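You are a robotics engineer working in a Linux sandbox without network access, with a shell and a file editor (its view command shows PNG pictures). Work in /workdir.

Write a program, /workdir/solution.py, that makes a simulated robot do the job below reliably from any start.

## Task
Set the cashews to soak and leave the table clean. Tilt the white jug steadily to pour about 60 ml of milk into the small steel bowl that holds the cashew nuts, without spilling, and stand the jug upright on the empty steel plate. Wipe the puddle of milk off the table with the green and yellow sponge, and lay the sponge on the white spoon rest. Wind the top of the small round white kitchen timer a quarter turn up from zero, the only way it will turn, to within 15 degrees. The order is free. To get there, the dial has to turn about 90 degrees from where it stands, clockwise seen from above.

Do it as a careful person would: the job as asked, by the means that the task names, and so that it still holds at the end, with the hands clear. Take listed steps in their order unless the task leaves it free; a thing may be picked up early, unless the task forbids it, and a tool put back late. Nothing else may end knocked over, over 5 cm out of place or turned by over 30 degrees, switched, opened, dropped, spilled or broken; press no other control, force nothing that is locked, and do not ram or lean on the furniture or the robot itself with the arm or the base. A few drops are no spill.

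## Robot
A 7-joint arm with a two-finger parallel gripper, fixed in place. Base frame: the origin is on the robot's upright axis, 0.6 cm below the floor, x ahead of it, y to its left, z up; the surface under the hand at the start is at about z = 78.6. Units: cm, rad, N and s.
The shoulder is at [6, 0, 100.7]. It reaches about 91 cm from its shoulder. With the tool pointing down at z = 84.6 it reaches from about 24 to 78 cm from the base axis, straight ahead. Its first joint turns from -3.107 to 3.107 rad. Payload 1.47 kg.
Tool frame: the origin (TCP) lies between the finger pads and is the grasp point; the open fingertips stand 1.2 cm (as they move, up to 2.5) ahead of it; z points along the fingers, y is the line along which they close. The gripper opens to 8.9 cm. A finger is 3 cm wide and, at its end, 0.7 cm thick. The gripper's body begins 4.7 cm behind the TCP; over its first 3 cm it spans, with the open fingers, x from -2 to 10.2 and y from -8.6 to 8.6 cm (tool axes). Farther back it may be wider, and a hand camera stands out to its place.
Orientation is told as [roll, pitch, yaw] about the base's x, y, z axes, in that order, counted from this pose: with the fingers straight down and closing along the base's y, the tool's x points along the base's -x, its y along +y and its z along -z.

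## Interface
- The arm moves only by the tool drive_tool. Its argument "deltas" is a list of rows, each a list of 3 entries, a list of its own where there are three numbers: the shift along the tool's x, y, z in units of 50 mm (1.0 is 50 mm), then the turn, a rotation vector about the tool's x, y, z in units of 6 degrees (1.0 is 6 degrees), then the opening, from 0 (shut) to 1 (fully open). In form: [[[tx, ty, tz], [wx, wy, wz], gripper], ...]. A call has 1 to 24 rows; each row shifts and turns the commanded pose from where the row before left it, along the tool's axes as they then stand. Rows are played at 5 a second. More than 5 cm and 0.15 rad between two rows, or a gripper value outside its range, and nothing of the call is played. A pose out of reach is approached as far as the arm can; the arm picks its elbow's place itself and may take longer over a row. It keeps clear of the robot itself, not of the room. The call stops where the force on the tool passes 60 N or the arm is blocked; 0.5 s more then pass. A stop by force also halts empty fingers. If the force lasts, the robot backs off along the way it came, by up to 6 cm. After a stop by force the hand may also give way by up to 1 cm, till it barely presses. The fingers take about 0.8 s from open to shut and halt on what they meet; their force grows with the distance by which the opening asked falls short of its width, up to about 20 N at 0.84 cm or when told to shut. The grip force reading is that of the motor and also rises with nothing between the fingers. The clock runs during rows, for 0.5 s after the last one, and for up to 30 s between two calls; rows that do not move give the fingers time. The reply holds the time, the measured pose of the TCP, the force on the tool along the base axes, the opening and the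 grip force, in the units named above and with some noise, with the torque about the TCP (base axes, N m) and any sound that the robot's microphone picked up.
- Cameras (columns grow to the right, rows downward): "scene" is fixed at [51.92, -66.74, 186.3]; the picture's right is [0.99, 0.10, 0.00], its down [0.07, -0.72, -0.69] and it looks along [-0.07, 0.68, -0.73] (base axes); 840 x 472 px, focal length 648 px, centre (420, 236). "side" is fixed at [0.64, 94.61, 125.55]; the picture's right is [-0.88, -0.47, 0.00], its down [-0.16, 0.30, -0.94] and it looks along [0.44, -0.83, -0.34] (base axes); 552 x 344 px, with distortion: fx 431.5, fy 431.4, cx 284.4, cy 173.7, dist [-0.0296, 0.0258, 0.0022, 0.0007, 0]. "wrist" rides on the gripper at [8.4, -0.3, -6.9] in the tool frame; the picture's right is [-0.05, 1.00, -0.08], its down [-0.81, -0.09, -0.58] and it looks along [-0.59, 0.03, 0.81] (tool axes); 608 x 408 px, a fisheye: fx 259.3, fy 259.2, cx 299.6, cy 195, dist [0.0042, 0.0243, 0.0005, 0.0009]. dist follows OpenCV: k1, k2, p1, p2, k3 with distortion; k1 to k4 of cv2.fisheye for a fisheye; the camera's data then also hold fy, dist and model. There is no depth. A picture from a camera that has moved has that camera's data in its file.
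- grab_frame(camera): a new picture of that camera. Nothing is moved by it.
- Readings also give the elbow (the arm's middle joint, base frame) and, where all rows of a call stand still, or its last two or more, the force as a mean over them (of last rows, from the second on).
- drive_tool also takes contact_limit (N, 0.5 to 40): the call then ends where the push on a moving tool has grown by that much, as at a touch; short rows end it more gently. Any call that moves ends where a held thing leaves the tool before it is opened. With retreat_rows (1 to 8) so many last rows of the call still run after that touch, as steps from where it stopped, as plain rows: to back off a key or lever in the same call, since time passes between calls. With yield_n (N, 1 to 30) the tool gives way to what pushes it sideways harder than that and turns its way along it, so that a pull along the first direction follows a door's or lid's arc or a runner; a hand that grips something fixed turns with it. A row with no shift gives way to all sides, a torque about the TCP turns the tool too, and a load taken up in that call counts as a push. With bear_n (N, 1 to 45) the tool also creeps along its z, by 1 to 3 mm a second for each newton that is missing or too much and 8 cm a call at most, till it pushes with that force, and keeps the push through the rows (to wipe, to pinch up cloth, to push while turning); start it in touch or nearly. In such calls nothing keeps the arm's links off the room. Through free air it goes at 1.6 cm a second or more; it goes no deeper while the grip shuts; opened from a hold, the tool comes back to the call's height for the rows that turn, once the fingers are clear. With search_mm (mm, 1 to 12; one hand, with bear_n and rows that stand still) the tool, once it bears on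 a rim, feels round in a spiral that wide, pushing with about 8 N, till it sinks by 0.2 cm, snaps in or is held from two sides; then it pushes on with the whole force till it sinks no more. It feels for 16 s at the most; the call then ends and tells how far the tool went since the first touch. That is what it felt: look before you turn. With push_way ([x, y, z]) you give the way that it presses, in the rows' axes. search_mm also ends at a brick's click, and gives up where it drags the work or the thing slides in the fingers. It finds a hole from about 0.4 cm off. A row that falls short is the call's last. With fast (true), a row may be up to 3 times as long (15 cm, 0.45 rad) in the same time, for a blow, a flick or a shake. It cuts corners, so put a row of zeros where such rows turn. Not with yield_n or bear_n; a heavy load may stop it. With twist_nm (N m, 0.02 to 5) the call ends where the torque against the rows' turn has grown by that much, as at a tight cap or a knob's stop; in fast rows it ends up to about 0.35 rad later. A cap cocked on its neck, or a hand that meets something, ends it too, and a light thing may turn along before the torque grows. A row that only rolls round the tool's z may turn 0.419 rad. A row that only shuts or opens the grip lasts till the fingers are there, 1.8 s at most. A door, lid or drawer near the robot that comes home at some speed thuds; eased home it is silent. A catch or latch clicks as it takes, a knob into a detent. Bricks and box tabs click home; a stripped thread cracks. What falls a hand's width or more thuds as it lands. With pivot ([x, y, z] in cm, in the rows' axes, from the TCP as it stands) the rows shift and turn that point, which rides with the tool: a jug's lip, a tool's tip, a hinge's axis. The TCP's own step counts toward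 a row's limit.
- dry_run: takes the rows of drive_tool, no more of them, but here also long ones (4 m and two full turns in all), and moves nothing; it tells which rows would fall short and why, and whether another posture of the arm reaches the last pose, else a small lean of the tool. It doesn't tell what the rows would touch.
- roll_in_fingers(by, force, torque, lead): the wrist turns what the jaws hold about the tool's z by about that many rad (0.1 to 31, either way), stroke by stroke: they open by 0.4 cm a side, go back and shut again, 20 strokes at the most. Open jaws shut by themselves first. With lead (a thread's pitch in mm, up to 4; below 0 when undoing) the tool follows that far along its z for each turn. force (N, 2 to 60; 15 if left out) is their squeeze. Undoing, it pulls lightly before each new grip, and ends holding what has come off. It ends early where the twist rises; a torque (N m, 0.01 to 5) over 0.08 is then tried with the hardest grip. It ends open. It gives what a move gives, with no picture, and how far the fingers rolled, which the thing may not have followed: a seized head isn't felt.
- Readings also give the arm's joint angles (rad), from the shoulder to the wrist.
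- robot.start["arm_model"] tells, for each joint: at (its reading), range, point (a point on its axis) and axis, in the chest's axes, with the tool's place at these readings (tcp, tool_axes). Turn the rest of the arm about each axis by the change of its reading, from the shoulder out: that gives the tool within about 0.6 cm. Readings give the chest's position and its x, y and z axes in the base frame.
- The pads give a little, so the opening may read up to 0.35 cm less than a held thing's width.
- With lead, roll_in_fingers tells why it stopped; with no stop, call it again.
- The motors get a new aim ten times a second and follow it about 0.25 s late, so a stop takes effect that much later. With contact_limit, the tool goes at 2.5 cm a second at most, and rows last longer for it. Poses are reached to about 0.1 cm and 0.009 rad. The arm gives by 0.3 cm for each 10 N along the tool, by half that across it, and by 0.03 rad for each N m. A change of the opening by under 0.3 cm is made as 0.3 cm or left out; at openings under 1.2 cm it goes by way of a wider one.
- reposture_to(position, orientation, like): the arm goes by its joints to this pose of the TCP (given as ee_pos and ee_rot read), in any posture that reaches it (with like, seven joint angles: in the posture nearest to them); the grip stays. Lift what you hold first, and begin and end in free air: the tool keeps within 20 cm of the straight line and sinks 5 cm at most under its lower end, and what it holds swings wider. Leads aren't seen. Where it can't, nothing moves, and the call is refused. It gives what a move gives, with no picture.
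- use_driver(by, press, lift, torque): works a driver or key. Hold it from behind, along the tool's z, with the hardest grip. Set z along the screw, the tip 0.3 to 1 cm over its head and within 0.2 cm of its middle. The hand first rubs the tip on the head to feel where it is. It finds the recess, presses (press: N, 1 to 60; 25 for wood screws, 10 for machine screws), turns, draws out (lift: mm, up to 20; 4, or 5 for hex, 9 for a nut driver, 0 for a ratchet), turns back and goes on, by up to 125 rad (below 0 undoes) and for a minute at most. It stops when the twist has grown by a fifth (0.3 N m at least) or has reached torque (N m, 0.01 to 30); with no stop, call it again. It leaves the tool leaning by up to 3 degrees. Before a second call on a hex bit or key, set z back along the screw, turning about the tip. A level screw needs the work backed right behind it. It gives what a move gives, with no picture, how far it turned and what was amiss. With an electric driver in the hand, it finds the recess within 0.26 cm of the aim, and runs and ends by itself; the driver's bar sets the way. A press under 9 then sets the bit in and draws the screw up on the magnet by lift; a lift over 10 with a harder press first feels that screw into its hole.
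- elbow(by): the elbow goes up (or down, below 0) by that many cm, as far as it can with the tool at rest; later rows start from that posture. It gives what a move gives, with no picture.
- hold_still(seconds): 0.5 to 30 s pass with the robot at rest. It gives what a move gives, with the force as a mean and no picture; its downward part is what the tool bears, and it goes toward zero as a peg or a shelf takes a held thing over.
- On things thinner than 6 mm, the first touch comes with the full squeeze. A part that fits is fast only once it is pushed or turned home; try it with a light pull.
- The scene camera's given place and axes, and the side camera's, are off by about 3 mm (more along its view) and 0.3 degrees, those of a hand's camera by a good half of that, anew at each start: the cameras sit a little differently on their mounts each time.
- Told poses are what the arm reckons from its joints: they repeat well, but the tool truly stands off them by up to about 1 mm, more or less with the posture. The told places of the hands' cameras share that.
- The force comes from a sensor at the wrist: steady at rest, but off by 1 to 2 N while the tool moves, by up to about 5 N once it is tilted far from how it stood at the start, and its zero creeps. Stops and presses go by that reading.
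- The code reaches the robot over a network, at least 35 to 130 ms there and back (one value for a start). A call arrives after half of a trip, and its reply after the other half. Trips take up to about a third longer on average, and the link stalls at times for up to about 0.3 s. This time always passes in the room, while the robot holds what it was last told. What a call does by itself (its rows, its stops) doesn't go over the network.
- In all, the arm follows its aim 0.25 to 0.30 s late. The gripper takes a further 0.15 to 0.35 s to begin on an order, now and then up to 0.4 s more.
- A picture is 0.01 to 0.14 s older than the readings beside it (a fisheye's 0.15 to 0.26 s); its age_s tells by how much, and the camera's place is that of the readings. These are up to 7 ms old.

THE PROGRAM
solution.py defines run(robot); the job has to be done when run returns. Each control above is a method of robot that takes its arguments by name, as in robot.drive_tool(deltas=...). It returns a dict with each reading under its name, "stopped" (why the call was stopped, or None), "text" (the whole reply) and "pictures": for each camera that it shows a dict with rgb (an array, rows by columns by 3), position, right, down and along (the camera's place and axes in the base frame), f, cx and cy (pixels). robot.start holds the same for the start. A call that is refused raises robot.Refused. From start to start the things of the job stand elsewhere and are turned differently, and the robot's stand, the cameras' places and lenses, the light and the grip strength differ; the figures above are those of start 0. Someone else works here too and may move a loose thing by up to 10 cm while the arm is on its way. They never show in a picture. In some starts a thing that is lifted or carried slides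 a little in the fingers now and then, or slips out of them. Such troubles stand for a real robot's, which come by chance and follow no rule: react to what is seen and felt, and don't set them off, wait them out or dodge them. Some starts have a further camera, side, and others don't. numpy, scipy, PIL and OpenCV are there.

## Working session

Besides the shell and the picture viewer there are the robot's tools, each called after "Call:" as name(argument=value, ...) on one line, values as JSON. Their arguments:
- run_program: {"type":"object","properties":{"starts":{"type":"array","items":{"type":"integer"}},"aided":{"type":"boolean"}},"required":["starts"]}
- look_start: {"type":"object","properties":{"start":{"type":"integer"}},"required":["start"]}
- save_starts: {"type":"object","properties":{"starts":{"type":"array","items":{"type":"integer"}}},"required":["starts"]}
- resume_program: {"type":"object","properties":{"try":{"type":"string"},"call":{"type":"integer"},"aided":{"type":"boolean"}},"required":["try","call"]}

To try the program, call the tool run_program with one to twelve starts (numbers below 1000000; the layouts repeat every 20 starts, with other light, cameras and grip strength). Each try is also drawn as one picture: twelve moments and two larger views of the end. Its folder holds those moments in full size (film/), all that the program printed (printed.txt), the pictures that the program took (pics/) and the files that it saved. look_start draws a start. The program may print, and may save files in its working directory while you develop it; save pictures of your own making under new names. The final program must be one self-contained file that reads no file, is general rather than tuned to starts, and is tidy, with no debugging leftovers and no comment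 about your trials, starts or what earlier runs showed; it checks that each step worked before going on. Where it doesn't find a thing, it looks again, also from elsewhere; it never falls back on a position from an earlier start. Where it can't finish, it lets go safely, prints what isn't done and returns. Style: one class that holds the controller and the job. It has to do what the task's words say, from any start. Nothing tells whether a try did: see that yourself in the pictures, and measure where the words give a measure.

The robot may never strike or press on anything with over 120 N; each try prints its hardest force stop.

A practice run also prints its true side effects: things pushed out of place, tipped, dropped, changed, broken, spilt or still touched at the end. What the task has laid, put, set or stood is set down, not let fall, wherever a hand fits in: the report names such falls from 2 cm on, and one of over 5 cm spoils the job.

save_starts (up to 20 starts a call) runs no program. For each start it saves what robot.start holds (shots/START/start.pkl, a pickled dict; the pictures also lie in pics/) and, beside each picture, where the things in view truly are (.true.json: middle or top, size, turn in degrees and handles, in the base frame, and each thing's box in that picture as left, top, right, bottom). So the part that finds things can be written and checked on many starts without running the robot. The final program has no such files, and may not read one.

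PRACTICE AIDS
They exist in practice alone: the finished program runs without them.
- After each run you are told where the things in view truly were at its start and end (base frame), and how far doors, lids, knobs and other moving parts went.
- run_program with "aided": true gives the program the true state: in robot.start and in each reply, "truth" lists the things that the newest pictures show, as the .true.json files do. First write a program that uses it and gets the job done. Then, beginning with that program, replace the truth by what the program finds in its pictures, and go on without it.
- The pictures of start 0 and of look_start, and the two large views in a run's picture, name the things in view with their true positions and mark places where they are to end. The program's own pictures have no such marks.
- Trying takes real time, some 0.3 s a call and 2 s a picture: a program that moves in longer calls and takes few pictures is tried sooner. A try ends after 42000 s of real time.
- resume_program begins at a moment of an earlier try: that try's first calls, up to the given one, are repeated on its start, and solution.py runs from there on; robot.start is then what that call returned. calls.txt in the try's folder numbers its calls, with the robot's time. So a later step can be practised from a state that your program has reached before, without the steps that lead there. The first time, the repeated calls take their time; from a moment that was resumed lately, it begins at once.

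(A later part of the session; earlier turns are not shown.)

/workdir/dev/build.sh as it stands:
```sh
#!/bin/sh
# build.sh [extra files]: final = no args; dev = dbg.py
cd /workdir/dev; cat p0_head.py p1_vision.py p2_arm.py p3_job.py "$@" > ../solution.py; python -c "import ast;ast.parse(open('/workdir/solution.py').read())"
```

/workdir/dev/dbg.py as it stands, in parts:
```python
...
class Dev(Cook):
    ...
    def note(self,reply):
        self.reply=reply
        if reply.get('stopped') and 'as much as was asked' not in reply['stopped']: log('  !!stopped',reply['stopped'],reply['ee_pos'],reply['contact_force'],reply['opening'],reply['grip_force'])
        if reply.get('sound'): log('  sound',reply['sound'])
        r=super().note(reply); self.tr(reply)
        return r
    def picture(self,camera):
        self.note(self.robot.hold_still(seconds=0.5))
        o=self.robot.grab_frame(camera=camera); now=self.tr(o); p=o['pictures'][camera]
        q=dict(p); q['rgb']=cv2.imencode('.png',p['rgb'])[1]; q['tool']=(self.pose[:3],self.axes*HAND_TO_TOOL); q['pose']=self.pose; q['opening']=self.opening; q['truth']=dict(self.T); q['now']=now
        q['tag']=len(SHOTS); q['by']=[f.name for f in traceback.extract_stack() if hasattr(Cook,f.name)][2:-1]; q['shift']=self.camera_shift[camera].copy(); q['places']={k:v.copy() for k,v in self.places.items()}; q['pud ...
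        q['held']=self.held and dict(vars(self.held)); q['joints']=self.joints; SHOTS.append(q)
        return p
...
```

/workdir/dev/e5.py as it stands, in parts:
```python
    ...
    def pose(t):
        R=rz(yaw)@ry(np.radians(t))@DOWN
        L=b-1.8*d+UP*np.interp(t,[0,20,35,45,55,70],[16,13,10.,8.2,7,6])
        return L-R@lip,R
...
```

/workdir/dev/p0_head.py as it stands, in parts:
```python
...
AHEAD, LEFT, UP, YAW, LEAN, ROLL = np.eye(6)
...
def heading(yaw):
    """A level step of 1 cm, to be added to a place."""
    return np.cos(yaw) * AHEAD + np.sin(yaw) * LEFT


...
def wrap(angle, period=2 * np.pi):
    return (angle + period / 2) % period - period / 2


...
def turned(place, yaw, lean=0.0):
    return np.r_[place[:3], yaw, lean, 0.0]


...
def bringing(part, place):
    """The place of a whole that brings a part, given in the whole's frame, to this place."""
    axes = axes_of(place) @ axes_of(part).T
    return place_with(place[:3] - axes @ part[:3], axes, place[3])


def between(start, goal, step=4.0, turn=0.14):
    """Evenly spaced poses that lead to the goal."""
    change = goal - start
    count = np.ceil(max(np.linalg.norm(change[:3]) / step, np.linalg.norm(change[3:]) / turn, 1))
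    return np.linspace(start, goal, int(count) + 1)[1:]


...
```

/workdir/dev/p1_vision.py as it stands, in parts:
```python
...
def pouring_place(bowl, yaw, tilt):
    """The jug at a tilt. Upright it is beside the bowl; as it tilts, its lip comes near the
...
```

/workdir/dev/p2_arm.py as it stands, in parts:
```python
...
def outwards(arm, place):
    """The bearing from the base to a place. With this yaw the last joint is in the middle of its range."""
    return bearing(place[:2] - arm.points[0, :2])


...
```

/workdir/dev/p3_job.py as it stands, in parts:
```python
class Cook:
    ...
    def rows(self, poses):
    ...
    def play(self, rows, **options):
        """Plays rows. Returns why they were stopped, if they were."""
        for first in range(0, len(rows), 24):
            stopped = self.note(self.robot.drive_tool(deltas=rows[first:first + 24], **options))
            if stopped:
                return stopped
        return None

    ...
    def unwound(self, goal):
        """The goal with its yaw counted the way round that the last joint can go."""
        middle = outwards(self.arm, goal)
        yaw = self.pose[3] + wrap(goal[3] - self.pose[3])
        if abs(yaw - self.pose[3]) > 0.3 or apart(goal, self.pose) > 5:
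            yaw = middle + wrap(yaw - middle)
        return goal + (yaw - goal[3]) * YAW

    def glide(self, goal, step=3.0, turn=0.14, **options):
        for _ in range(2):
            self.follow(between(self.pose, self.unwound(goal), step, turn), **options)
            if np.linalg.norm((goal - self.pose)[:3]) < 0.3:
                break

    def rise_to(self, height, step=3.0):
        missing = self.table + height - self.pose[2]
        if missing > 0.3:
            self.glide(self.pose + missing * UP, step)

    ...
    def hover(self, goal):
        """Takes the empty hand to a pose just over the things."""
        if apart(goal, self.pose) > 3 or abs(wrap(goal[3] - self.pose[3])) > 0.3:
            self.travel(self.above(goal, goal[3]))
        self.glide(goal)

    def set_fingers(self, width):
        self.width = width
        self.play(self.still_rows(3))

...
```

```bash
cd /workdir; grep -v " track \| carry " runs/023_start69/log.txt | cut -c1-260; echo; grep -v " track \| carry " runs/023_start70/log.txt | cut -c1-260
```

```text
17.3 #4 seek_puddle -> 
17.3 #4 first_look ->  [] False 77.16
46.3 #8 align_scene_camera ->  milk 210.41 table 77.48 [77.4, 79.8] [-1.04, 0.48, 0.0]
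59.3 #9 grip_jug ->  5.92 7.59 27.4 [0.1, -0.1, 3.3]
62.0 #10 check_hold -> False [0.08, -0.75, -5.88, 0.0, -0.0, -0.19] op 7.59 27.3 true-est [0.08, -0.04, 0.01] 1 est [0.11, 0.34] fit [-0.04, -0.66, -6.0, 0.01, -0.0, -0.17]
62.0 #10 lift jug ->  [0.08, -0.75, -5.88, 0.0, -0.0, -0.19] op 7.59 27.3 true-est [0.08, -0.04, 0.01] 1 est [0.11, 0.34] fit [-0.04, -0.66, -6.0, 0.01, -0.0, -0.17]
71.8 #11 check_hold -> True [0.28, 0.0, -9.44, 0.18, -0.0, 0.0] op 6.05 28.2 true-est [0.01, -0.09, -0.02] 10 est [2.1, 10.39] fit [0.28, 0.0, -9.44, 0.18, -0.0, 0.0]
82.4 #13 check_hold -> False [0.28, 0.0, -9.44, 0.18, -0.0, 0.0] op 6.05 27.5 true-est [-0.12, -0.03, -0.01] 3 est [-0.02, -0.11] fit [0.32, 0.03, -9.28, 0.18, -0.0, 0.01]
88.4 #14 check_hold -> False [0.28, 0.0, -9.44, 0.18, -0.0, 0.0] op 6.05 27.7 true-est [-0.03, 0.08, 0.05] 3 est [0.04, -0.12] fit [0.36, 0.03, -9.32, 0.18, -0.0, 0.01]
92.4 #14 touch_down ->  9.43 [0.1, -0.1, -2.6] 6.05 27.7
95.6 bring_jug_to_bowl 1.03 !!RAISED RuntimeError('the jug has slid in the fingers')
95.6 pour_milk !!RAISED RuntimeError('the jug has slid in the fingers')
95.6 soak_cashews !!RAISED RuntimeError('the jug has slid in the fingers')
96.8 #14 recover -> 
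124.2 #18 grip_jug ->  5.94 7.59 27.5 [0.2, -0.1, 2.8]
126.8 #19 check_hold -> False [0.14, -0.81, -5.89, 0.0, 0.0, -0.19] op 7.59 27.2 true-est [0.18, -0.02, 0.01] 1 est [0.23, 0.23] fit [-0.06, -0.68, -5.97, 0.0, 0.0, -0.16]
126.8 #19 lift jug ->  [0.14, -0.81, -5.89, 0.0, 0.0, -0.19] op 7.59 27.2 true-est [0.18, -0.02, 0.01] 1 est [0.23, 0.23] fit [-0.06, -0.68, -5.97, 0.0, 0.0, -0.16]
136.6 #20 check_hold -> True [-0.1, -0.03, -9.25, 0.12, 0.0, -0.01] op 6.12 27.8 true-est [0.04, -0.04, 0.06] 11 est [1.21, 10.11] fit [-0.1, -0.03, -9.25, 0.12, 0.0, -0.01]
147.1 #22 check_hold -> False [-0.1, -0.03, -9.25, 0.12, 0.0, -0.01] op 6.12 27.5 true-est [-0.09, -0.05, 0.0] 2 est [-0.03, 0.27] fit [-0.02, 0.0, -9.09, 0.11, 0.0, 0.0]
153.1 #23 check_hold -> False [-0.1, -0.03, -9.25, 0.12, 0.0, -0.01] op 6.12 28.2 true-est [-0.1, 0.02, 0.02] 2 est [0.06, 0.09] fit [-0.02, 0.03, -9.09, 0.12, 0.0, 0.01]
157.3 #23 touch_down ->  9.2 [0.2, 0.1, -2.2] 6.12 27.7
160.5 bring_jug_to_bowl 1.03 !!RAISED RuntimeError('the jug has slid in the fingers')
160.5 pour_milk !!RAISED RuntimeError('the jug has slid in the fingers')
160.5 soak_cashews !!RAISED RuntimeError('the jug has slid in the fingers')
161.7 #23 recover -> 
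189.4 #27 grip_jug ->  5.9 7.64 27.6 [0.6, 0.0, 2.8]
192.1 #28 check_hold -> False [-0.03, -0.74, -5.86, 0.0, 0.0, -0.19] op 7.59 27.0 true-est [0.0, 0.02, -0.04] 1 est [0.17, 0.23] fit [0.05, -0.63, -5.94, 0.02, 0.0, -0.16]
192.1 #28 lift jug ->  [-0.03, -0.74, -5.86, 0.0, 0.0, -0.19] op 7.59 27.0 true-est [0.0, 0.02, -0.04] 1 est [0.17, 0.23] fit [0.05, -0.63, -5.94, 0.02, 0.0, -0.16]
197.7 #29 check_hold -> True [-0.11, 0.09, -8.94, 0.19, 0.0, 0.02] op 6.07 28.0 true-est [-0.01, -0.03, -0.21] 11 est [2.14, 11.46] fit [-0.11, 0.09, -8.94, 0.19, 0.0, 0.02]
209.3 #31 check_hold -> True [0.41, 0.03, -9.34, 0.18, 0.0, 0.01] op 6.05 27.2 true-est [-0.02, -0.12, -0.16] 4 est [0.33, -0.94] fit [0.41, 0.03, -9.34, 0.18, 0.0, 0.01]
216.3 #32 check_hold -> False [0.41, 0.03, -9.34, 0.18, 0.0, 0.01] op 6.05 28.1 true-est [-0.13, 0.02, -0.14] 4 est [0.07, -0.14] fit [0.53, 0.12, -9.26, 0.19, 0.0, 0.03]
220.0 #32 touch_down ->  9.46 [0.3, 0.2, -2.5] 6.05 27.5
223.0 bring_jug_to_bowl 1.03 !!RAISED RuntimeError('the jug has slid in the fingers')
223.0 pour_milk !!RAISED RuntimeError('the jug has slid in the fingers')
223.0 soak_cashews !!RAISED RuntimeError('the jug has slid in the fingers')
224.3 #32 recover -> 
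252.0 #36 grip_jug ->  5.9 7.64 27.5 [0.0, -0.1, 3.4]
254.7 #37 check_hold -> False [-0.03, -0.72, -5.87, 0.0, 0.0, -0.19] op 7.64 27.2 true-est [0.11, 0.04, 0.02] 1 est [0.11, 0.06] fit [-0.23, -0.86, -5.91, -0.03, 0.0, -0.22]
254.7 #37 lift jug ->  [-0.03, -0.72, -5.87, 0.0, 0.0, -0.19] op 7.64 27.2 true-est [0.11, 0.04, 0.02] 1 est [0.11, 0.06] fit [-0.23, -0.86, -5.91, -0.03, 0.0, -0.22]
263.6 #38 check_hold -> True [-0.03, 0.0, -9.31, 0.17, 0.0, -0.0] op 6.05 27.7 true-est [0.01, -0.0, -0.11] 11 est [1.91, 10.65] fit [-0.03, 0.0, -9.31, 0.17, 0.0, -0.0]
273.6 #40 check_hold -> False [-0.03, 0.0, -9.31, 0.17, 0.0, -0.0] op 6.05 27.8 true-est [-0.13, -0.05, -0.1] 4 est [0.07, 0.15] fit [0.09, 0.03, -9.31, 0.17, 0.0, 0.01]
279.7 #41 check_hold -> False [-0.03, 0.0, -9.31, 0.17, 0.0, -0.0] op 6.05 27.8 true-est [-0.13, 0.08, -0.09] 4 est [0.06, 0.04] fit [0.13, 0.06, -9.23, 0.18, 0.0, 0.01]
283.6 #41 touch_down ->  9.4 [0.3, 0.2, -2.6] 6.05 27.6
286.8 bring_jug_to_bowl 1.03 !!RAISED RuntimeError('the jug has slid in the fingers')
286.8 pour_milk !!RAISED RuntimeError('the jug has slid in the fingers')
286.8 soak_cashews !!RAISED RuntimeError('the jug has slid in the fingers')
288.0 #41 recover -> 
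315.2 #45 grip_jug ->  5.93 7.64 27.5 [0.3, 0.3, 3.1]
317.9 #46 check_hold -> False [0.03, -0.69, -5.9, -0.0, -0.0, -0.19] op 7.59 26.9 true-est [0.1, 0.08, -0.04] 1 est [0.11, 0.29] fit [-0.21, -0.74, -6.26, -0.02, -0.0, -0.2]
317.9 #46 lift jug ->  [0.03, -0.69, -5.9, -0.0, -0.0, -0.19] op 7.59 26.9 true-est [0.1, 0.08, -0.04] 1 est [0.11, 0.29] fit [-0.21, -0.74, -6.26, -0.02, -0.0, -0.2]
330.1 #48 check_hold -> True [-0.09, 0.03, -9.1, 0.17, -0.0, 0.01] op 6.07 27.8 true-est [-0.06, 0.05, -0.15] 11 est [1.71, 10.58] fit [-0.09, 0.03, -9.1, 0.17, -0.0, 0.01]
336.5 #49 check_hold -> False [-0.09, 0.03, -9.1, 0.17, -0.0, 0.01] op 6.07 27.9 true-est [-0.06, -0.05, -0.13] 3 est [0.26, 0.24] fit [-0.05, 0.03, -9.06, 0.17, -0.0, 0.01]
342.5 #50 check_hold -> False [-0.09, 0.03, -9.1, 0.17, -0.0, 0.01] op 6.07 28.2 true-est [0.03, -0.08, -0.13] 3 est [0.16, -0.03] fit [-0.09, 0.08, -9.1, 0.18, -0.0, 0.02]
346.2 #50 touch_down ->  9.2 [0.1, 0.1, -1.9] 6.07 27.6
349.4 bring_jug_to_bowl 1.03 !!RAISED RuntimeError('the jug has slid in the fingers')
349.4 pour_milk !!RAISED RuntimeError('the jug has slid in the fingers')
349.4 soak_cashews !!RAISED RuntimeError('the jug has slid in the fingers')
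350.6 #50 recover -> 
378.0 #54 grip_jug ->  5.94 7.64 27.5 [0.6, 0.0, 3.1]
380.6 #55 check_hold -> False [0.04, -0.77, -5.9, -0.0, -0.0, -0.19] op 7.59 27.2 true-est [0.12, -0.01, 0.06] 1 est [0.11, 0.11] fit [-0.16, -0.71, -5.94, -0.0, -0.0, -0.17]
380.6 #55 lift jug ->  [0.04, -0.77, -5.9, -0.0, -0.0, -0.19] op 7.59 27.2 true-est [0.12, -0.01, 0.06] 1 est [0.11, 0.11] fit [-0.16, -0.71, -5.94, -0.0, -0.0, -0.17]
386.2 #56 check_hold -> True [-0.04, 0.0, -8.98, 0.11, -0.0, 0.0] op 6.12 27.9 true-est [0.02, 0.02, -0.13] 12 est [1.06, 11.03] fit [-0.04, 0.0, -8.98, 0.11, -0.0, 0.0]
398.0 #58 check_hold -> False [-0.04, 0.0, -8.98, 0.11, -0.0, 0.0] op 6.12 27.9 true-est [-0.04, 0.05, -0.14] 4 est [0.02, 0.08] fit [-0.08, 0.0, -9.02, 0.11, -0.0, 0.0]
404.1 #59 check_hold -> False [-0.04, 0.0, -8.98, 0.11, -0.0, 0.0] op 6.12 28.0 true-est [-0.02, -0.03, -0.21] 4 est [0.0, -0.03] fit [-0.08, -0.06, -9.02, 0.11, -0.0, -0.02]
407.9 #59 touch_down ->  9.15 [0.2, 0.1, -2.3] 6.12 27.3
411.1 bring_jug_to_bowl 1.03 !!RAISED RuntimeError('the jug has slid in the fingers')
411.1 pour_milk !!RAISED RuntimeError('the jug has slid in the fingers')
411.1 soak_cashews !!RAISED RuntimeError('the jug has slid in the fingers')
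412.3 #59 recover -> 
439.5 #63 grip_jug ->  5.89 7.64 27.2 [0.5, -0.3, 2.8]
442.1 #64 check_hold -> False [0.09, -0.76, -5.85, -0.0, -0.0, -0.19] op 7.64 27.2 true-est [0.04, -0.02, -0.02] 1 est [0.11, 0.17] fit [0.05, -0.67, -5.89, 0.02, 0.0, -0.16]
442.1 #64 lift jug ->  [0.09, -0.76, -5.85, -0.0, -0.0, -0.19] op 7.64 27.2 true-est [0.04, -0.02, -0.02] 1 est [0.11, 0.17] fit [0.05, -0.67, -5.89, 0.02, 0.0, -0.16]
451.8 #66 check_hold -> False [0.09, -0.76, -5.85, -0.0, -0.0, -0.19] op 7.64 27.4 true-est [0.03, 0.03, -0.04] 1 est [-0.11, 0.17] fit [-0.11, -0.79, -6.13, -0.01, 0.0, -0.19]
457.0 #66 touch_down ->  6.31 [0.5, 0.0, -1.6] 7.64 27.3
461.6 #67 stand_jug -> 
467.0 #68 find_puddle -> 
484.2 #72 check_hold -> False [-0.11, -0.03, -2.98, 0.0, -0.0, 0.0] op 4.71 7.0 true-est [0.05, -0.01, -0.26] None est [-0.11, 0.0] fit [-0.03, -0.03, -3.26, 0.04, -0.0, 0.0]
484.2 #72 lift sponge ->  [-0.11, -0.03, -2.98, 0.0, -0.0, 0.0] op 4.71 7.0 true-est [0.05, -0.01, -0.26] None est [-0.11, 0.0] fit [-0.03, -0.03, -3.26, 0.04, -0.0, 0.0]
489.2 #74 check_hold -> False [-0.11, -0.03, -2.98, 0.0, -0.0, 0.0] op 4.71 6.9 true-est [0.01, -0.01, -0.29] None est [0.0, -0.29] fit [0.01, -0.03, -3.26, -0.03, -0.0, 0.0]
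492.4 #74 touch_down ->  3.16 [0.1, -0.2, 1.4] 4.76 7.3
504.3 #74 rub_puddle -0.29 -> 
507.8 #75 wipe_puddle -> 
518.0 #77 check_hold -> False [-0.11, -0.03, -2.98, 0.0, -0.0, 0.0] op 4.71 6.9 true-est [-0.04, 0.02, -0.27] None est [-0.11, 0.23] fit [-0.03, -0.03, -3.3, -0.01, -0.0, 0.0]
522.2 #77 touch_down ->  4.53 [-0.1, -0.2, 1.8] 4.76 7.1
527.5 #78 lay_sponge -> 
553.8 #84 read_dial -> -0.08 0.57 true 0.0 84.0 [38.0, 30.1, 82.2]
567.5 #85 turn_dial 0.86 -> 
570.8 #86 read_dial -0.08 -> -0.15 36.67 true 36.6 82.0 [38.3, 30.5, 82.2]
584.2 #87 turn_dial 0.86 -> 
589.0 #89 read_dial -0.15 -> -0.21 73.75 true 73.9 78.0 [39.4, 31.3, 82.2]
601.9 #90 turn_dial 0.32 -> 
604.0 #91 read_dial -0.21 -> -0.22 84.06 true 83.6 77.0 [39.7, 31.6, 82.2]
616.4 #92 turn_dial 0.14 -> 
618.3 #93 read_dial -0.22 -> -0.24 87.5 true 87.5 77.0 [40.0, 32.0, 82.2]
618.3 #93 wind_timer -> 
621.4 #93 withdraw -> 

15.2 #4 seek_puddle -> 
15.2 #4 first_look ->  [] False 78.24
44.2 #8 align_scene_camera ->  milk 210.41 table 78.44 [78.4, 80.8] [-0.28, 0.04, 0.0]
57.7 #9 grip_jug ->  5.88 7.65 20.0 [0.2, 0.0, 2.3]
60.3 #10 check_hold -> True [-0.12, -0.96, -6.25, 0.0, 0.0, -0.25] op 7.65 19.3 true-est [-0.19, 0.1, 0.45] 0 est [0.0, -3.43] fit [-0.12, -0.96, -6.25, 0.0, 0.0, -0.25]
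60.3 #10 lift jug ->  [-0.12, -0.96, -6.25, 0.0, 0.0, -0.25] op 7.65 19.3 true-est [-0.19, 0.1, 0.45] 0 est [0.0, -3.43] fit [-0.12, -0.96, -6.25, 0.0, 0.0, -0.25]
76.9 #12 check_hold -> False [-0.12, -0.96, -6.25, 0.0, 0.0, -0.25] op 7.65 18.8 true-est [-0.24, -0.16, 0.4] 4 est [0.4, -0.05] fit [-0.12, -0.76, -6.17, -0.01, 0.0, -0.2]
78.7 #13 bring_jug_to_bowl 1.03 -> -1.19
  weight -3.773 +- 0.020
130.7 #14 check_hold -> True [-0.04, -0.74, -6.05, -0.02, 0.0, -0.19] op 7.65 19.4 true-est [-0.13, 0.02, 0.13] 31 est [30.08, 3.99] fit [-0.04, -0.74, -6.05, -0.02, 0.0, -0.19]
141.2 #14 pour_milk -> 
  weight -3.263 +- 0.014
198.0 #16 check_hold -> False [-0.04, -0.74, -6.05, -0.02, 0.0, -0.19] op 7.62 19.7 true-est [-0.07, 0.08, 0.17] 1 est [0.05, 0.1] fit [-0.04, -0.62, -6.01, 0.01, 0.0, -0.16]
201.5 #16 touch_down ->  7.53 [-0.1, 0.1, -3.1] 6.97 20.0
206.5 #17 stand_jug -> 
213.8 #19 soak_cashews -> 
213.8 #19 stand_jug -> 
218.7 #20 find_puddle -> 
237.3 #24 check_hold -> False [-0.13, 0.07, -2.98, 0.0, -0.0, 0.0] op 4.83 7.2 true-est [0.07, 0.03, -0.33] None est [-0.06, 0.11] fit [0.03, 0.07, -3.3, 0.01, -0.0, 0.0]
237.3 #24 lift sponge ->  [-0.13, 0.07, -2.98, 0.0, -0.0, 0.0] op 4.83 7.2 true-est [0.07, 0.03, -0.33] None est [-0.06, 0.11] fit [0.03, 0.07, -3.3, 0.01, -0.0, 0.0]
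243.6 #26 check_hold -> False [-0.13, 0.07, -2.98, 0.0, -0.0, 0.0] op 4.83 6.2 true-est [0.01, 0.06, -0.3] None est [0.11, -0.11] fit [-0.05, 0.07, -3.38, 0.0, -0.0, 0.0]
247.0 #26 touch_down ->  3.18 [-0.3, 0.3, 1.1] 4.83 7.3
  off [-0.07, 0.2, -0.47, 0.01, 0.0, 0.0] [0.56, 0.11, -0.21, 2.41, 0.04, 0.62, -1.43] {'bear_n': 5} [-2.7, 2.8, 5.9]
259.9 #26 rub_puddle 1.74 -> 
263.4 #27 wipe_puddle -> 
272.9 #29 check_hold -> False [-0.13, 0.07, -2.98, 0.0, -0.0, 0.0] op 4.83 6.7 true-est [0.02, 0.02, -0.25] None est [0.29, -0.06] fit [0.03, 0.07, -3.34, -0.03, -0.0, 0.0]
277.1 #29 touch_down ->  4.49 [-0.4, -0.2, 1.4] 4.83 7.1
282.5 #30 lay_sponge -> 
299.3 #35 read_dial -> -1.92 0.0 true 0.0 -20.0 [15.6, 41.6, 83.2]
312.6 #36 turn_dial 0.86 -> 
315.6 #37 read_dial -1.92 -> -1.93 48.7 true 47.5 -21.0 [15.6, 41.9, 83.2]
328.6 #38 turn_dial 0.76 -> 
331.7 #39 read_dial -1.93 -> -1.96 86.36 true 85.7 -22.0 [15.6, 42.3, 83.2]
331.7 #39 wind_timer -> 
334.8 #39 withdraw -> 
```

```bash
cd /workdir; sed -n 1,22p runs/023_start69/log.txt | cut -c1-200; grep -n " carry " runs/023_start69/log.txt | sed -n 3,14p | cut -c1-140; cat runs/022_start69/printed.txt | cut -c1-120; sed -n 28,42p runs/023_start69/calls.txt | cut -c1-160
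```

```text
17.3 #4 seek_puddle -> 
17.3 #4 first_look ->  [] False 77.16
35.9 #5 track jug -> 0.06 [39.88, -37.32, 77.16, 2.85] 0.51 w
42.8 #6 track jug -> 0.3 [40.0, -37.52, 77.16, 2.83] 0.57 w
46.3 #8 align_scene_camera ->  milk 210.41 table 77.48 [77.4, 79.8] [-1.04, 0.48, 0.0]
59.3 #9 grip_jug ->  5.92 7.59 27.4 [0.1, -0.1, 3.3]
62.0 #10 check_hold -> False [0.08, -0.75, -5.88, 0.0, -0.0, -0.19] op 7.59 27.3 true-est [0.08, -0.04, 0.01] 1 est [0.11, 0.34] fit [-0.04, -0.66, -6.0, 0.01, -0.0, -0.17]
62.0 #10 lift jug ->  [0.08, -0.75, -5.88, 0.0, -0.0, -0.19] op 7.59 27.3 true-est [0.08, -0.04, 0.01] 1 est [0.11, 0.34] fit [-0.04, -0.66, -6.0, 0.01, -0.0, -0.17]
71.8 #11 check_hold -> True [0.28, 0.0, -9.44, 0.18, -0.0, 0.0] op 6.05 28.2 true-est [0.01, -0.09, -0.02] 10 est [2.1, 10.39] fit [0.28, 0.0, -9.44, 0.18, -0.0, 0.0]
75.6 #11 carry ->  [42.69, -35.37, 13.49, -0.24, -0.0, 0.01] q [-0.89, 0.19, 0.13, 1.97, -0.03, 0.98, -0.51]
75.6 #11 carry ->  [42.69, -35.37, 13.49, -0.24, -0.0, 0.01] q [-0.89, 0.19, 0.13, 1.97, -0.03, 0.98, -0.51]
76.7 #12 track bowl -> 0.13 [45.6, -21.76, 77.48, 0.0] 0.59 w
81.3 #12 carry ->  [44.11, -31.78, 12.37, -1.91, -0.0, -0.0] q [-0.69, 0.16, -0.0, 2.05, 0.0, 0.93, 1.21]
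82.4 #13 check_hold -> False [0.28, 0.0, -9.44, 0.18, -0.0, 0.0] op 6.05 27.5 true-est [-0.12, -0.03, -0.01] 3 est [-0.02, -0.11] fit [0.32, 0.03, -9.28, 0.18, -0.0, 0.01]
87.4 #13 carry ->  [40.12, -37.51, 12.44, -3.64, -0.0, -0.0] q [-0.68, 0.2, -0.16, 2.0, 0.04, 0.95, 2.77]
88.4 #14 check_hold -> False [0.28, 0.0, -9.44, 0.18, -0.0, 0.0] op 6.05 27.7 true-est [-0.03, 0.08, 0.05] 3 est [0.04, -0.12] fit [0.36, 0.03, -9.32, 0.18, -0.0, 0.01]
92.4 #14 touch_down ->  9.43 [0.1, -0.1, -2.6] 6.05 27.7
95.6 bring_jug_to_bowl 1.03 !!RAISED RuntimeError('the jug has slid in the fingers')
95.6 pour_milk !!RAISED RuntimeError('the jug has slid in the fingers')
95.6 soak_cashews !!RAISED RuntimeError('the jug has slid in the fingers')
96.8 #14 recover -> 
102.8 #15 track jug -> 0.26 [39.64, -37.45, 77.48, -3.44] 0.64 w
13:81.3 #12 carry ->  [44.11, -31.78, 12.37, -1.91, -0.0, -0.0] q [-0.69, 0.16, -0.0, 2.05, 0.0, 0.93, 1.21]
15:87.4 #13 carry ->  [40.12, -37.51, 12.44, -3.64, -0.0, -0.0] q [-0.68, 0.2, -0.16, 2.0, 0.04, 0.95, 2.77]
28:140.3 #20 carry ->  [43.05, -35.68, 13.49, -0.18, -0.01, 0.01] q [-0.85, 0.21, 0.09, 1.95, -0.02, 0.99, -0.57]
29:140.3 #20 carry ->  [43.05, -35.68, 13.49, -0.18, -0.01, 0.01] q [-0.85, 0.21, 0.09, 1.95, -0.02, 0.99, -0.57]
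31:146.0 #21 carry ->  [43.93, -32.07, 12.27, -1.84, -0.01, 0.01] q [-0.66, 0.16, -0.05, 2.06, 0.02, 0.92, 1.12]
33:152.1 #22 carry ->  [39.58, -37.38, 12.23, -3.56, -0.0, 0.01] q [-0.58, 0.18, -0.26, 2.03, 0.05, 0.92, 2.69]
46:203.3 #29 carry ->  [37.4, -33.05, 13.15, -0.7, 0.0, -0.02] q [-0.63, 0.02, -0.17, 2.2, -0.02, 0.91, -0.09]
47:203.3 #29 carry ->  [37.4, -33.05, 13.15, -0.7, 0.0, -0.02] q [-0.63, 0.02, -0.17, 2.2, -0.02, 0.91, -0.09]
49:208.2 #30 carry ->  [44.1, -32.11, 12.02, -1.92, 0.01, -0.02] q [-0.51, 0.19, -0.19, 2.02, 0.03, 0.95, 1.2]
51:215.2 #31 carry ->  [39.91, -37.64, 12.39, -3.6, 0.0, -0.01] q [-0.52, 0.21, -0.34, 2.0, 0.1, 0.95, 2.69]
64:267.5 #38 carry ->  [37.37, -33.16, 13.47, -0.67, -0.01, -0.0] q [-0.66, 0.03, -0.15, 2.18, -0.0, 0.94, -0.14]
65:267.5 #38 carry ->  [37.37, -33.16, 13.47, -0.67, -0.01, -0.0] q [-0.66, 0.03, -0.15, 2.18, -0.0, 0.94, -0.14]
var 0 10 0 yaw 162.0 d 2.07 z 5.79 op 8.88 gf 0.1 F [-0.1, -0.3, 0.5] Tz 0.0
 shut d 2.23 z 5.95 op 7.64 gf 27.7 F [0.4, -0.3, 2.5] Tz 0.0
 lifted False tilt 1 up 1.4 z 7.32 op 7.59 gf 27.7 F [0.2, 0.0, -3.9] Tz -0.01
var 0 10 0.15 yaw 163.0 d 2.18 z 5.90 op 8.88 gf 0.0 F [0.0, 0.2, 0.1] Tz 0.0
 shut d 2.22 z 5.94 op 7.64 gf 26.8 F [0.2, 0.3, 1.2] Tz 0.01
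 lifted False tilt 1 up 1.5 z 7.39 op 7.64 gf 27.6 F [0.4, 0.1, -3.8] Tz -0.01
var 0 10 0.3 yaw 163.0 d 2.43 z 6.14 op 8.88 gf 0.0 F [-0.1, -0.2, 0.1] Tz 0.0
 shut d 2.68 z 6.40 op 7.25 gf 27.8 F [0.2, -0.3, 4.0] Tz -0.01
 lifted False tilt 9 up 0.3 z 7.62 op 6.81 gf 27.3 F [0.2, -0.2, -0.4] Tz -0.01
var 0 6 0 yaw 165.0 d 1.93 z 5.68 op 8.88 gf 0.0 F [-0.1, 0.2, 0.6] Tz 0.0
 shut d 1.99 z 5.73 op 7.57 gf 27.3 F [0.1, -0.1, 1.8] Tz -0.01
 lifted False tilt 4 up 0.2 z 7.31 op 6.88 gf 27.4 F [0.3, 0.2, 0.6] Tz -0.02
var 0 14 0 yaw 167.0 d 2.24 z 5.93 op 8.88 gf 0.1 F [0.4, -0.3, 0.5] Tz -0.02
 shut d 2.43 z 6.11 op 7.64 gf 26.8 F [0.3, 0.1, 3.9] Tz -0.02
 lifted False tilt 3 up 1.5 z 7.41 op 7.59 gf 26.9 F [0.1, 0.0, -3.7] Tz -0.02
var 0 14 0.3 yaw 166.0 d 2.54 z 6.22 op 8.88 gf 0.0 F [0.2, 0.1, 0.1] Tz -0.01
 shut d 2.95 z 6.65 op 7.15 gf 27.9 F [0.4, -0.3, 6.5] Tz -0.01
 lifted False tilt 13 up 0.4 z 7.62 op 6.83 gf 28.3 F [0.4, 0.0, -1.4] Tz -0.03
var 0.2 10 0 yaw 164.0 d 2.06 z 5.78 op 8.88 gf 0.0 F [-0.1, -0.2, 0.7] Tz -0.01
 shut d 2.26 z 5.98 op 7.57 gf 27.9 F [0.1, 0.2, 3.6] Tz -0.02
 lifted False tilt 1 up 1.4 z 7.29 op 7.57 gf 27.1 F [0.5, 0.0, -3.7] Tz -0.03
var 0.2 10 0.2 yaw 164.0 d 2.29 z 6.01 op 8.83 gf 0.0 F [0.3, 0.1, 0.3] Tz -0.01
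 shut d 2.33 z 6.05 op 7.52 gf 27.0 F [0.2, -0.1, 1.2] Tz -0.01
 lifted False tilt 10 up 0.3 z 7.49 op 6.76 gf 28.4 F [0.2, -0.2, -0.7] Tz -0.02
var 0 19 0 yaw 163.0 d 2.57 z 6.20 op 8.88 gf 0.1 F [0.5, -0.2, 0.5] Tz -0.03
 shut d 2.67 z 6.29 op 7.64 gf 26.2 F [0.2, -0.1, 2.5] Tz -0.04
 lifted False tilt 8 up 1.7 z 7.64 op 7.64 gf 25.2 F [0.4, 0.1, -3.6] Tz -0.02
28 47.3 s drive_tool
29 50.3 s drive_tool
30 51.4 s hold_still
31 51.4 s grab_frame
32 53.1 s drive_tool
33 56.1 s drive_tool
34 57.7 s drive_tool
35 59.3 s drive_tool
36 61.0 s drive_tool
37 62.0 s hold_still
38 62.1 s grab_frame
39 66.9 s drive_tool
40 70.7 s drive_tool
41 71.8 s hold_still
42 71.8 s grab_frame
```

```bash
cd /workdir/dev
cat > xb.py <<'E'

class Dev(Dev):
    def truth_places(self):
        self.picture('wrist'); T=self.T; j=T['milk jug']; a=np.radians(j['yaw'])
        self.table=T['steel serving plate']['foot_top_z'][0]
        self.places['jug']=np.array([j['centre'][0]-1.83*np.cos(a),j['centre'][1]-1.83*np.sin(a),self.table,a,0,0])
        if 'dial' in T: self.places['timer']=np.r_[T['dial']['centre'][:2],self.table,0,0,0]
    def say(self,*a):
        r=self.reply; print(*a,'z %.2f'%(self.pose[2]-self.table),'op',r['opening'],'gf',r['grip_force'],'F',r['contact_force'])
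    def mv(self,goal,step=1.0,turn=.11,**k): return self.play(self.rows(between(self.pose,goal,step,turn)),**k)
    def tilt(self):
        self.picture('wrist'); return self.T['milk jug']['tilt']
    def down(self):
        self.mv(self.pose-4*UP,.15,contact_limit=2.5); self.set_fingers(8.9); self.mv(turned(self.pose+1.2*UP,self.pose[3]),.4,.06)
E
cat > x7.py <<'E'

class Dev(Dev):
    def work(self):
        self.truth_places(); j=self.places['jug']; self.hover(j+13*UP); self.glide(j+7*UP,1.0)
        for dyaw,roll,rate in ((0,.19,.11),(0,.19,.04),(.2,.19,.11),(-.2,.19,.11),(0,.26,.11),(.2,.26,.11),(0,-.22,.11)):
            self.truth_places(); j=self.places['jug']; b=j+3.75*UP+roll*ROLL+dyaw*YAW
            near,deep=(self.unwound(bringing(-d*UP,b)) for d in (3.2,1.4)); near[3]=deep[3]=self.pose[3]+wrap(near[3]-self.pose[3])
            self.mv(near,1,.06); self.mv(deep,.1,contact_limit=2.5); self.set_fingers(8); self.set_fingers(5); z=self.pose[2]-self.table; o=[self.opening]
            self.mv(self.pose+1.0*UP,.3); o+=[self.opening]; self.note(self.robot.hold_still(seconds=8)); o+=[self.opening]
            s=np.sign(self.joints[6]); p=self.pose
            for a in (.7,1.4,0):
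                if self.opening<7.3 and a: continue
                self.mv(p+s*a*YAW,1,rate); o+=[self.opening]
            print('rolled',dyaw,roll,rate,'z %.2f'%z,o,'tilt',self.tilt()); self.down()
        for dyaw,z in ((0,8.7),(0,8.3),(.2,8.5),(.79,8.7),(.79,8.3),(.6,8.5)):
            self.truth_places(); j=self.places['jug']; s=np.sign(self.joints[6]); y=self.pose[3]+wrap(j[3]-self.pose[3]); j=turned(j,y)
            g=j+z*UP+s*dyaw*YAW; self.mv(g,.6); self.set_fingers(7); self.set_fingers(4); o=[self.opening]
            part=-z*UP-s*dyaw*YAW; self.mv(self.pose+2.5*UP,.5); o+=[self.opening,self.tilt()]
            c=j+(2.5+z)*UP
            for t in (.3,.58):
                self.play(self.rows([bringing(-s*dyaw*YAW,c+u*LEAN) for u in np.linspace(t-.29,t,7)[1:]])); self.note(self.robot.hold_still(seconds=1)); o+=[(round(np.degrees(t)),self.opening,self.tilt())]
            self.play(self.rows([bringing(-s*dyaw*YAW,c+u*LEAN) for u in np.linspace(.58,0,12)[1:]])); o+=[self.tilt()]
            print('neck',dyaw,z,o); self.down()
        self.rise_to(14)
E
./build.sh dbg.py xb.py x7.py
```

```text
(no output)
```

Call:
run_program(starts=[69], aided=true)

```text
start 69: the program ran to its end; ended at 390 s after 246 calls; force stops 0; side effects: none; picture: runs/024_start69/film.png
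truly, at the start (base frame, cm): milk jug middle [38.1, -36.9, 82.4], turned 162.0 degrees; cashew bowl middle [45.6, -21.8, 79.5], turned 91.0 degrees; steel serving plate middle [67.1, -22.6, 78.6], turned -84.0 degrees; sponge middle [37.9, 3.1, 79.1]; spoon rest middle [66.4, -5.8, 78.9], turned -176.0 degrees; dial middle [38.0, 30.1, 82.2], turned to 0.0 degrees (shut 0.0, open 355.0); cashew middle [43.6, -21.9, 78.2], turned -157.0 degrees; cashew middle [45.7, -23.9, 78.2], turned -69.0 degrees; cashew middle [46.0, -22.6, 78.4], turned -66.0 degrees; cashew middle [45.6, -21.3, 78.2], turned 118.0 degrees; cashew middle [45.5, -19.6, 78.2], turned 109.0 degrees; cashew middle [47.7, -21.7, 78.2], turned 22.0 degrees
truly, at the end (base frame, cm): milk jug middle [39.5, -36.3, 82.4], turned 171.0 degrees; cashew bowl middle [45.6, -21.8, 79.5], turned 91.0 degrees; steel serving plate middle [67.1, -22.6, 78.6], turned -84.0 degrees; sponge middle [37.9, 3.1, 79.1]; spoon rest middle [66.4, -5.8, 78.9], turned -176.0 degrees; dial middle [38.0, 30.1, 82.2], turned to 0.0 degrees (shut 0.0, open 355.0); cashew middle [45.7, -23.9, 78.2], turned -69.0 degrees; cashew middle [46.0, -22.6, 78.4], turned -66.0 degrees; cashew middle [43.6, -21.9, 78.2], turned -157.0 degrees; cashew middle [45.6, -21.3, 78.2], turned 118.0 degrees; cashew middle [47.7, -21.7, 78.2], turned 22.0 degrees; cashew middle [45.5, -19.6, 78.2], turned 109.0 degrees; wooden spatula middle [69.4, -38.3, 78.0], turned 0.0 degrees
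truly, parts that move: dial turns from 0 (shut) to 355 (open) degrees: 0 at the start, 0 to 0 on the way, 0 at the end
rolled 0 0.19 0.11 z 6.00 [7.59, 7.15, 6.97, 6.97] tilt 5
rolled 0 0.19 0.04 z 5.99 [7.59, 7.59, 6.99, 6.99] tilt 9
rolled 0.2 0.19 0.11 z 5.98 [7.57, 7.57, 7.57, 7.57, 7.57, 7.57] tilt 1
rolled -0.2 0.19 0.11 z 5.98 [7.57, 7.57, 7.57, 7.57, 6.88, 6.88] tilt 10
rolled 0 0.26 0.11 z 6.15 [7.64, 7.64, 7.64, 7.64, 7.64, 7.59] tilt 4
rolled 0.2 0.26 0.11 z 6.14 [7.57, 7.57, 7.57, 7.57, 7.57, 7.57] tilt 3
rolled 0 -0.22 0.11 z 6.06 [7.64, 7.59, 7.59, 7.59, 7.59, 7.59] tilt 2
neck 0 8.7 [6.33, 6.16, 0, (17, 6.16, 9), (33, 6.16, 23), 11]
neck 0 8.3 [6.44, 6.21, 0, (17, 6.21, 0), (33, 6.21, 0), 0]
neck 0.2 8.5 [6.23, 6.05, 0, (17, 6.05, 17), (33, 6.05, 33), 0]
neck 0.79 8.7 [6.33, 6.16, 0, (17, 6.16, 17), (33, 6.16, 33), 1]
neck 0.79 8.3 [6.44, 6.16, 0, (17, 6.16, 17), (33, 6.16, 34), 0]
neck 0.6 8.5 [6.23, 6.05, 0, (17, 6.05, 17), (33, 6.05, 33), 0]
```

```bash
cd /workdir/dev
cat > x8.py <<'E'

class Dev(Dev):
    def work(self):
        self.truth_places(); j=self.places['jug']; self.hover(j+13*UP); self.truth_places()
        bowl=np.r_[self.T['cashew bowl']['centre'][:2],self.table,0,0,0]; yaw=outwards(self.arm,bowl)-1.25; first=True
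        for dyaw,z in ((.196,9.2),(.196,8.7),(.196,9.7),(.196,10.4),(.589,9.2),(.589,10.4),(.196,5.8)):
            self.truth_places(); j=self.places['jug']; s=np.sign(self.joints[6]) if first else 1; j=turned(j,self.pose[3]+wrap(j[3]-self.pose[3])); first=False
            g=j+z*UP+s*dyaw*YAW; self.mv(g+2*UP,.6); self.mv(g,.4); self.set_fingers(7 if z>7 else 7.8); self.set_fingers(4); o=[self.opening]
            part=-z*UP-s*dyaw*YAW; self.mv(self.pose+5*UP,.5); o+=[self.opening]
            at=lambda t: bringing(part,pouring_place(bowl,yaw,t))
            self.mv(at(0)+2*UP,1.5)
            self.play(self.rows([at(u) for u in np.linspace(0,1.03,30)])); o+=[(59,self.opening,self.tilt())]
            self.play(self.rows([at(u) for u in np.linspace(1.03,0,16)[1:]])); o+=[self.tilt()]
            print('neck',dyaw,z,o); self.mv(self.pose+1.0*heading(yaw)); self.down()
        self.rise_to(14)
E
./build.sh dbg.py xb.py x8.py
```

```text
(no output)
```

Call:
run_program(starts=[69,70,52,73], aided=true)

```text
start 69: the program ran to its end; ended at 241 s after 140 calls; force stops 0; side effects: cashew was pushed out of place; cashew was pushed out of place; cashew was pushed out of place; cashew was pushed out of place; cashew was pushed out of place; cashew was pushed out of place; picture: runs/025_start69/film.png
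truly, at the start (base frame, cm): milk jug middle [38.1, -36.9, 82.4], turned 162.0 degrees; cashew bowl middle [45.6, -21.8, 79.5], turned 91.0 degrees; steel serving plate middle [67.1, -22.6, 78.6], turned -84.0 degrees; sponge middle [37.9, 3.1, 79.1]; spoon rest middle [66.4, -5.8, 78.9], turned -176.0 degrees; dial middle [38.0, 30.1, 82.2], turned to 0.0 degrees (shut 0.0, open 355.0); cashew middle [43.6, -21.9, 78.2], turned -157.0 degrees; cashew middle [45.7, -23.9, 78.2], turned -69.0 degrees; cashew middle [46.0, -22.6, 78.4], turned -66.0 degrees; cashew middle [45.6, -21.3, 78.2], turned 118.0 degrees; cashew middle [45.5, -19.6, 78.2], turned 109.0 degrees; cashew middle [47.7, -21.7, 78.2], turned 22.0 degrees
truly, at the end (base frame, cm): milk jug middle [43.1, -34.8, 82.4], turned -100.0 degrees; cashew bowl middle [46.1, -19.7, 79.5], turned 90.0 degrees; steel serving plate middle [67.1, -22.6, 78.6], turned -84.0 degrees; sponge middle [37.9, 3.1, 79.1]; spoon rest middle [66.4, -5.8, 78.9], turned -176.0 degrees; dial middle [38.0, 30.1, 82.2], turned to 0.0 degrees (shut 0.0, open 355.0); cashew middle [45.1, -20.2, 78.2], turned 79.0 degrees; cashew middle [48.3, -19.0, 78.2], turned 136.0 degrees; cashew middle [45.1, -17.4, 78.3], turned -34.0 degrees; wooden spatula middle [69.4, -38.3, 78.0], turned 0.0 degrees; spoon middle [81.2, -18.1, 78.3], turned 107.0 degrees
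truly, parts that move: dial turns from 0 (shut) to 355 (open) degrees: 0 at the start, 0 to 0 on the way, 0 at the end
neck 0.196 9.2 [6.05, 6.05, (59, 6.05, 46), 14]
neck 0.196 8.7 [6.16, 6.05, (59, 6.05, 54), 5]
neck 0.196 9.7 [6.07, 6.07, (59, 6.07, 45), 14]
neck 0.196 10.4 [6.07, 6.07, (59, 6.07, 35), 25]
neck 0.589 9.2 [6.05, 6.05, (59, 6.05, 59), 0]
neck 0.589 10.4 [6.07, 6.07, (59, 6.07, 39), 24]
neck 0.196 5.8 [7.25, 7.25, (59, 7.25, 59), 1]

start 70: the program ran to its end; ended at 255 s after 142 calls; force stops 0; side effects: milk jug tipped; spilled 150 ml or g; cashew was pushed out of place; cashew was pushed out of place; cashew was pushed out of place; cashew was pushed out of place; picture: runs/025_start70/film.png
truly, at the start (base frame, cm): milk jug middle [60.5, -8.9, 83.4], turned -129.0 degrees; cashew bowl middle [48.8, 1.2, 80.5], turned -109.0 degrees; steel serving plate middle [75.7, 18.4, 79.6], turned -36.0 degrees; sponge middle [28.5, 24.4, 80.1]; spoon rest middle [66.9, 33.4, 79.9], turned -148.0 degrees; dial middle [15.6, 41.6, 83.2], turned to 0.0 degrees (shut 0.0, open 355.0); plantain slice middle [51.3, 40.7, 79.8]; plantain slice middle [51.3, 43.8, 80.2]; plantain slice middle [54.9, 42.3, 79.4]; plantain slice middle [49.3, 45.9, 79.4]; plantain slice middle [50.3, 47.9, 80.5]; yellow bowl middle [53.9, 46.2, 81.0], turned -50.0 degrees; plantain slice middle [58.5, 42.3, 79.7]; plantain slice middle [53.9, 46.0, 79.4]; plantain slice middle [58.4, 45.5, 80.4]; plantain slice middle [53.9, 49.8, 80.0]
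truly, at the end (base frame, cm): milk jug middle [55.2, -15.7, 81.0], turned -133.0 degrees; cashew bowl middle [48.0, 3.9, 80.5], turned -113.0 degrees; steel serving plate middle [75.7, 18.4, 79.6], turned -36.0 degrees; sponge middle [28.5, 24.4, 80.1]; spoon rest middle [66.9, 33.4, 79.9], turned -148.0 degrees; dial middle [15.6, 41.6, 83.2], turned to 0.0 degrees (shut 0.0, open 355.0)
truly, parts that move: dial turns from 0 (shut) to 355 (open) degrees: 0 at the start, 0 to 0 on the way, 0 at the end
neck 0.196 9.2 [6.05, 6.05, (59, 6.05, 53), 11]
neck 0.196 8.7 [6.19, 6.09, (59, 6.09, 38), 19]
neck 0.196 9.7 [6.09, 6.09, (59, 6.09, 42), 17]
neck 0.196 10.4 [6.09, 6.09, (59, 6.09, 28), 30]
neck 0.589 9.2 [3.94, 3.94, (59, 3.94, 96), 96]
neck 0.589 10.4 [3.94, 4.01, (59, 4.01, 96), 96]
neck 0.196 5.8 [8.81, 3.94, (59, 3.94, 96), 96]

start 52: the program ran to its end; ended at 250 s after 140 calls; force stops 0; side effects: none; picture: runs/025_start52/film.png
truly, at the start (base frame, cm): milk jug middle [46.6, -6.6, 82.9], turned -75.0 degrees; cashew bowl middle [56.1, 3.5, 80.0], turned -59.0 degrees; steel serving plate middle [69.1, 14.6, 79.1], turned -61.0 degrees; sponge middle [30.7, 27.4, 79.5]; spoon rest middle [61.4, 31.0, 79.3], turned -147.0 degrees; dial middle [20.0, 44.7, 82.7], turned to 0.0 degrees (shut 0.0, open 355.0); cashew middle [54.3, 2.4, 78.7], turned -128.0 degrees; cashew middle [57.3, 1.7, 78.7], turned -42.0 degrees; cashew middle [56.4, 3.1, 78.7], turned -33.0 degrees; cashew middle [55.4, 4.0, 78.8], turned 144.0 degrees; cashew middle [55.0, 5.3, 78.7], turned 141.0 degrees; cashew middle [57.8, 4.6, 78.7], turned 53.0 degrees
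truly, at the end (base frame, cm): milk jug middle [61.1, -8.7, 82.9], turned -68.0 degrees; cashew bowl middle [56.1, 3.5, 80.0], turned -59.0 degrees; steel serving plate middle [69.1, 14.6, 79.1], turned -61.0 degrees; sponge middle [30.7, 27.4, 79.5]; spoon rest middle [61.4, 31.0, 79.3], turned -147.0 degrees; dial middle [20.0, 44.7, 82.7], turned to 0.0 degrees (shut 0.0, open 355.0); cashew middle [55.1, 2.6, 78.9], turned 32.0 degrees; cashew middle [57.5, 3.8, 78.7], turned -25.0 degrees; cashew middle [56.5, 4.5, 78.9], turned -41.0 degrees; cashew middle [54.9, 4.4, 78.7], turned -45.0 degrees; cashew middle [53.9, 5.1, 78.9], turned 147.0 degrees; wooden spatula middle [84.7, 9.1, 78.5], turned 41.0 degrees; spoon middle [79.5, 29.1, 78.8], turned 113.0 degrees
truly, parts that move: dial turns from 0 (shut) to 355 (open) degrees: 0 at the start, 0 to 0 on the way, 0 at the end
neck 0.196 9.2 [6.05, 6.05, (59, 6.05, 54), 5]
neck 0.196 8.7 [6.16, 6.16, (59, 6.16, 59), 1]
neck 0.196 9.7 [6.08, 6.08, (59, 6.08, 59), 1]
neck 0.196 10.4 [6.08, 6.08, (59, 6.08, 59), 0]
neck 0.589 9.2 [6.05, 6.05, (59, 6.05, 52), 7]
neck 0.589 10.4 [6.08, 6.08, (59, 6.08, 59), 1]
neck 0.196 5.8 [7.2, 7.2, (59, 7.2, 59), 0]

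start 73: the program ran to its end; ended at 250 s after 141 calls; force stops 0; side effects: none; picture: runs/025_start73/film.png
truly, at the start (base frame, cm): milk jug middle [47.9, -1.8, 83.2], turned 146.0 degrees; cashew bowl middle [59.3, 5.5, 80.3], turned -97.0 degrees; steel serving plate middle [68.2, 22.4, 79.4], turned -55.0 degrees; sponge middle [38.5, 36.0, 79.9]; spoon rest middle [60.3, 37.5, 79.7], turned -151.0 degrees; dial middle [26.9, 44.3, 83.0], turned to 0.0 degrees (shut 0.0, open 355.0); kitchen timer middle [26.9, 44.3, 80.0], turned 59.0 degrees; power key middle [23.4, 61.4, 84.2], slid to -0.0 (shut 0.0, open 0.1); plantain slice middle [44.9, 43.6, 79.6]; plantain slice middle [44.8, 46.6, 80.0]; plantain slice middle [42.7, 48.6, 79.2]; menu key middle [21.7, 63.3, 84.2], slid to -0.0 (shut 0.0, open 0.1); plantain slice middle [43.6, 50.7, 80.3]; up key middle [20.0, 65.1, 84.2], slid to -0.0 (shut 0.0, open 0.1); plantain slice middle [48.4, 45.3, 79.2]; yellow bowl middle [47.3, 49.2, 80.8], turned -47.0 degrees
truly, at the end (base frame, cm): milk jug middle [64.7, -6.6, 83.2], turned -66.0 degrees; cashew bowl middle [59.3, 5.5, 80.3], turned -97.0 degrees; steel serving plate middle [68.2, 22.4, 79.4], turned -55.0 degrees; sponge middle [38.5, 36.0, 79.9]; spoon rest middle [60.3, 37.5, 79.7], turned -151.0 degrees; dial middle [26.9, 44.3, 83.0], turned to 0.0 degrees (shut 0.0, open 355.0); wooden spatula middle [84.6, 16.3, 78.8], turned 45.0 degrees
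truly, parts that move: dial turns from 0 (shut) to 355 (open) degrees: 0 at the start, 0 to 0 on the way, 0 at the end; power key slides from 0 (shut) to 1 (open) mm: -0 at the start, -0 to -0 on the way, -0 at the end; menu key slides from 0 (shut) to 1 (open) mm: -0 at the start, -0 to -0 on the way, -0 at the end; up key slides from 0 (shut) to 1 (open) mm: -0 at the start, -0 to -0 on the way, -0 at the end
neck 0.196 9.2 [6.03, 6.03, (59, 6.03, 59), 0]
neck 0.196 8.7 [6.24, 6.24, (59, 6.24, 59), 0]
neck 0.196 9.7 [6.08, 6.08, (59, 6.08, 59), 0]
neck 0.196 10.4 [6.08, 6.08, (59, 6.08, 60), 0]
neck 0.589 9.2 [6.08, 6.08, (59, 6.08, 59), 0]
neck 0.589 10.4 [6.08, 6.08, (59, 6.08, 59), 0]
neck 0.196 5.8 [7.24, 7.24, (59, 7.24, 59), 0]
```

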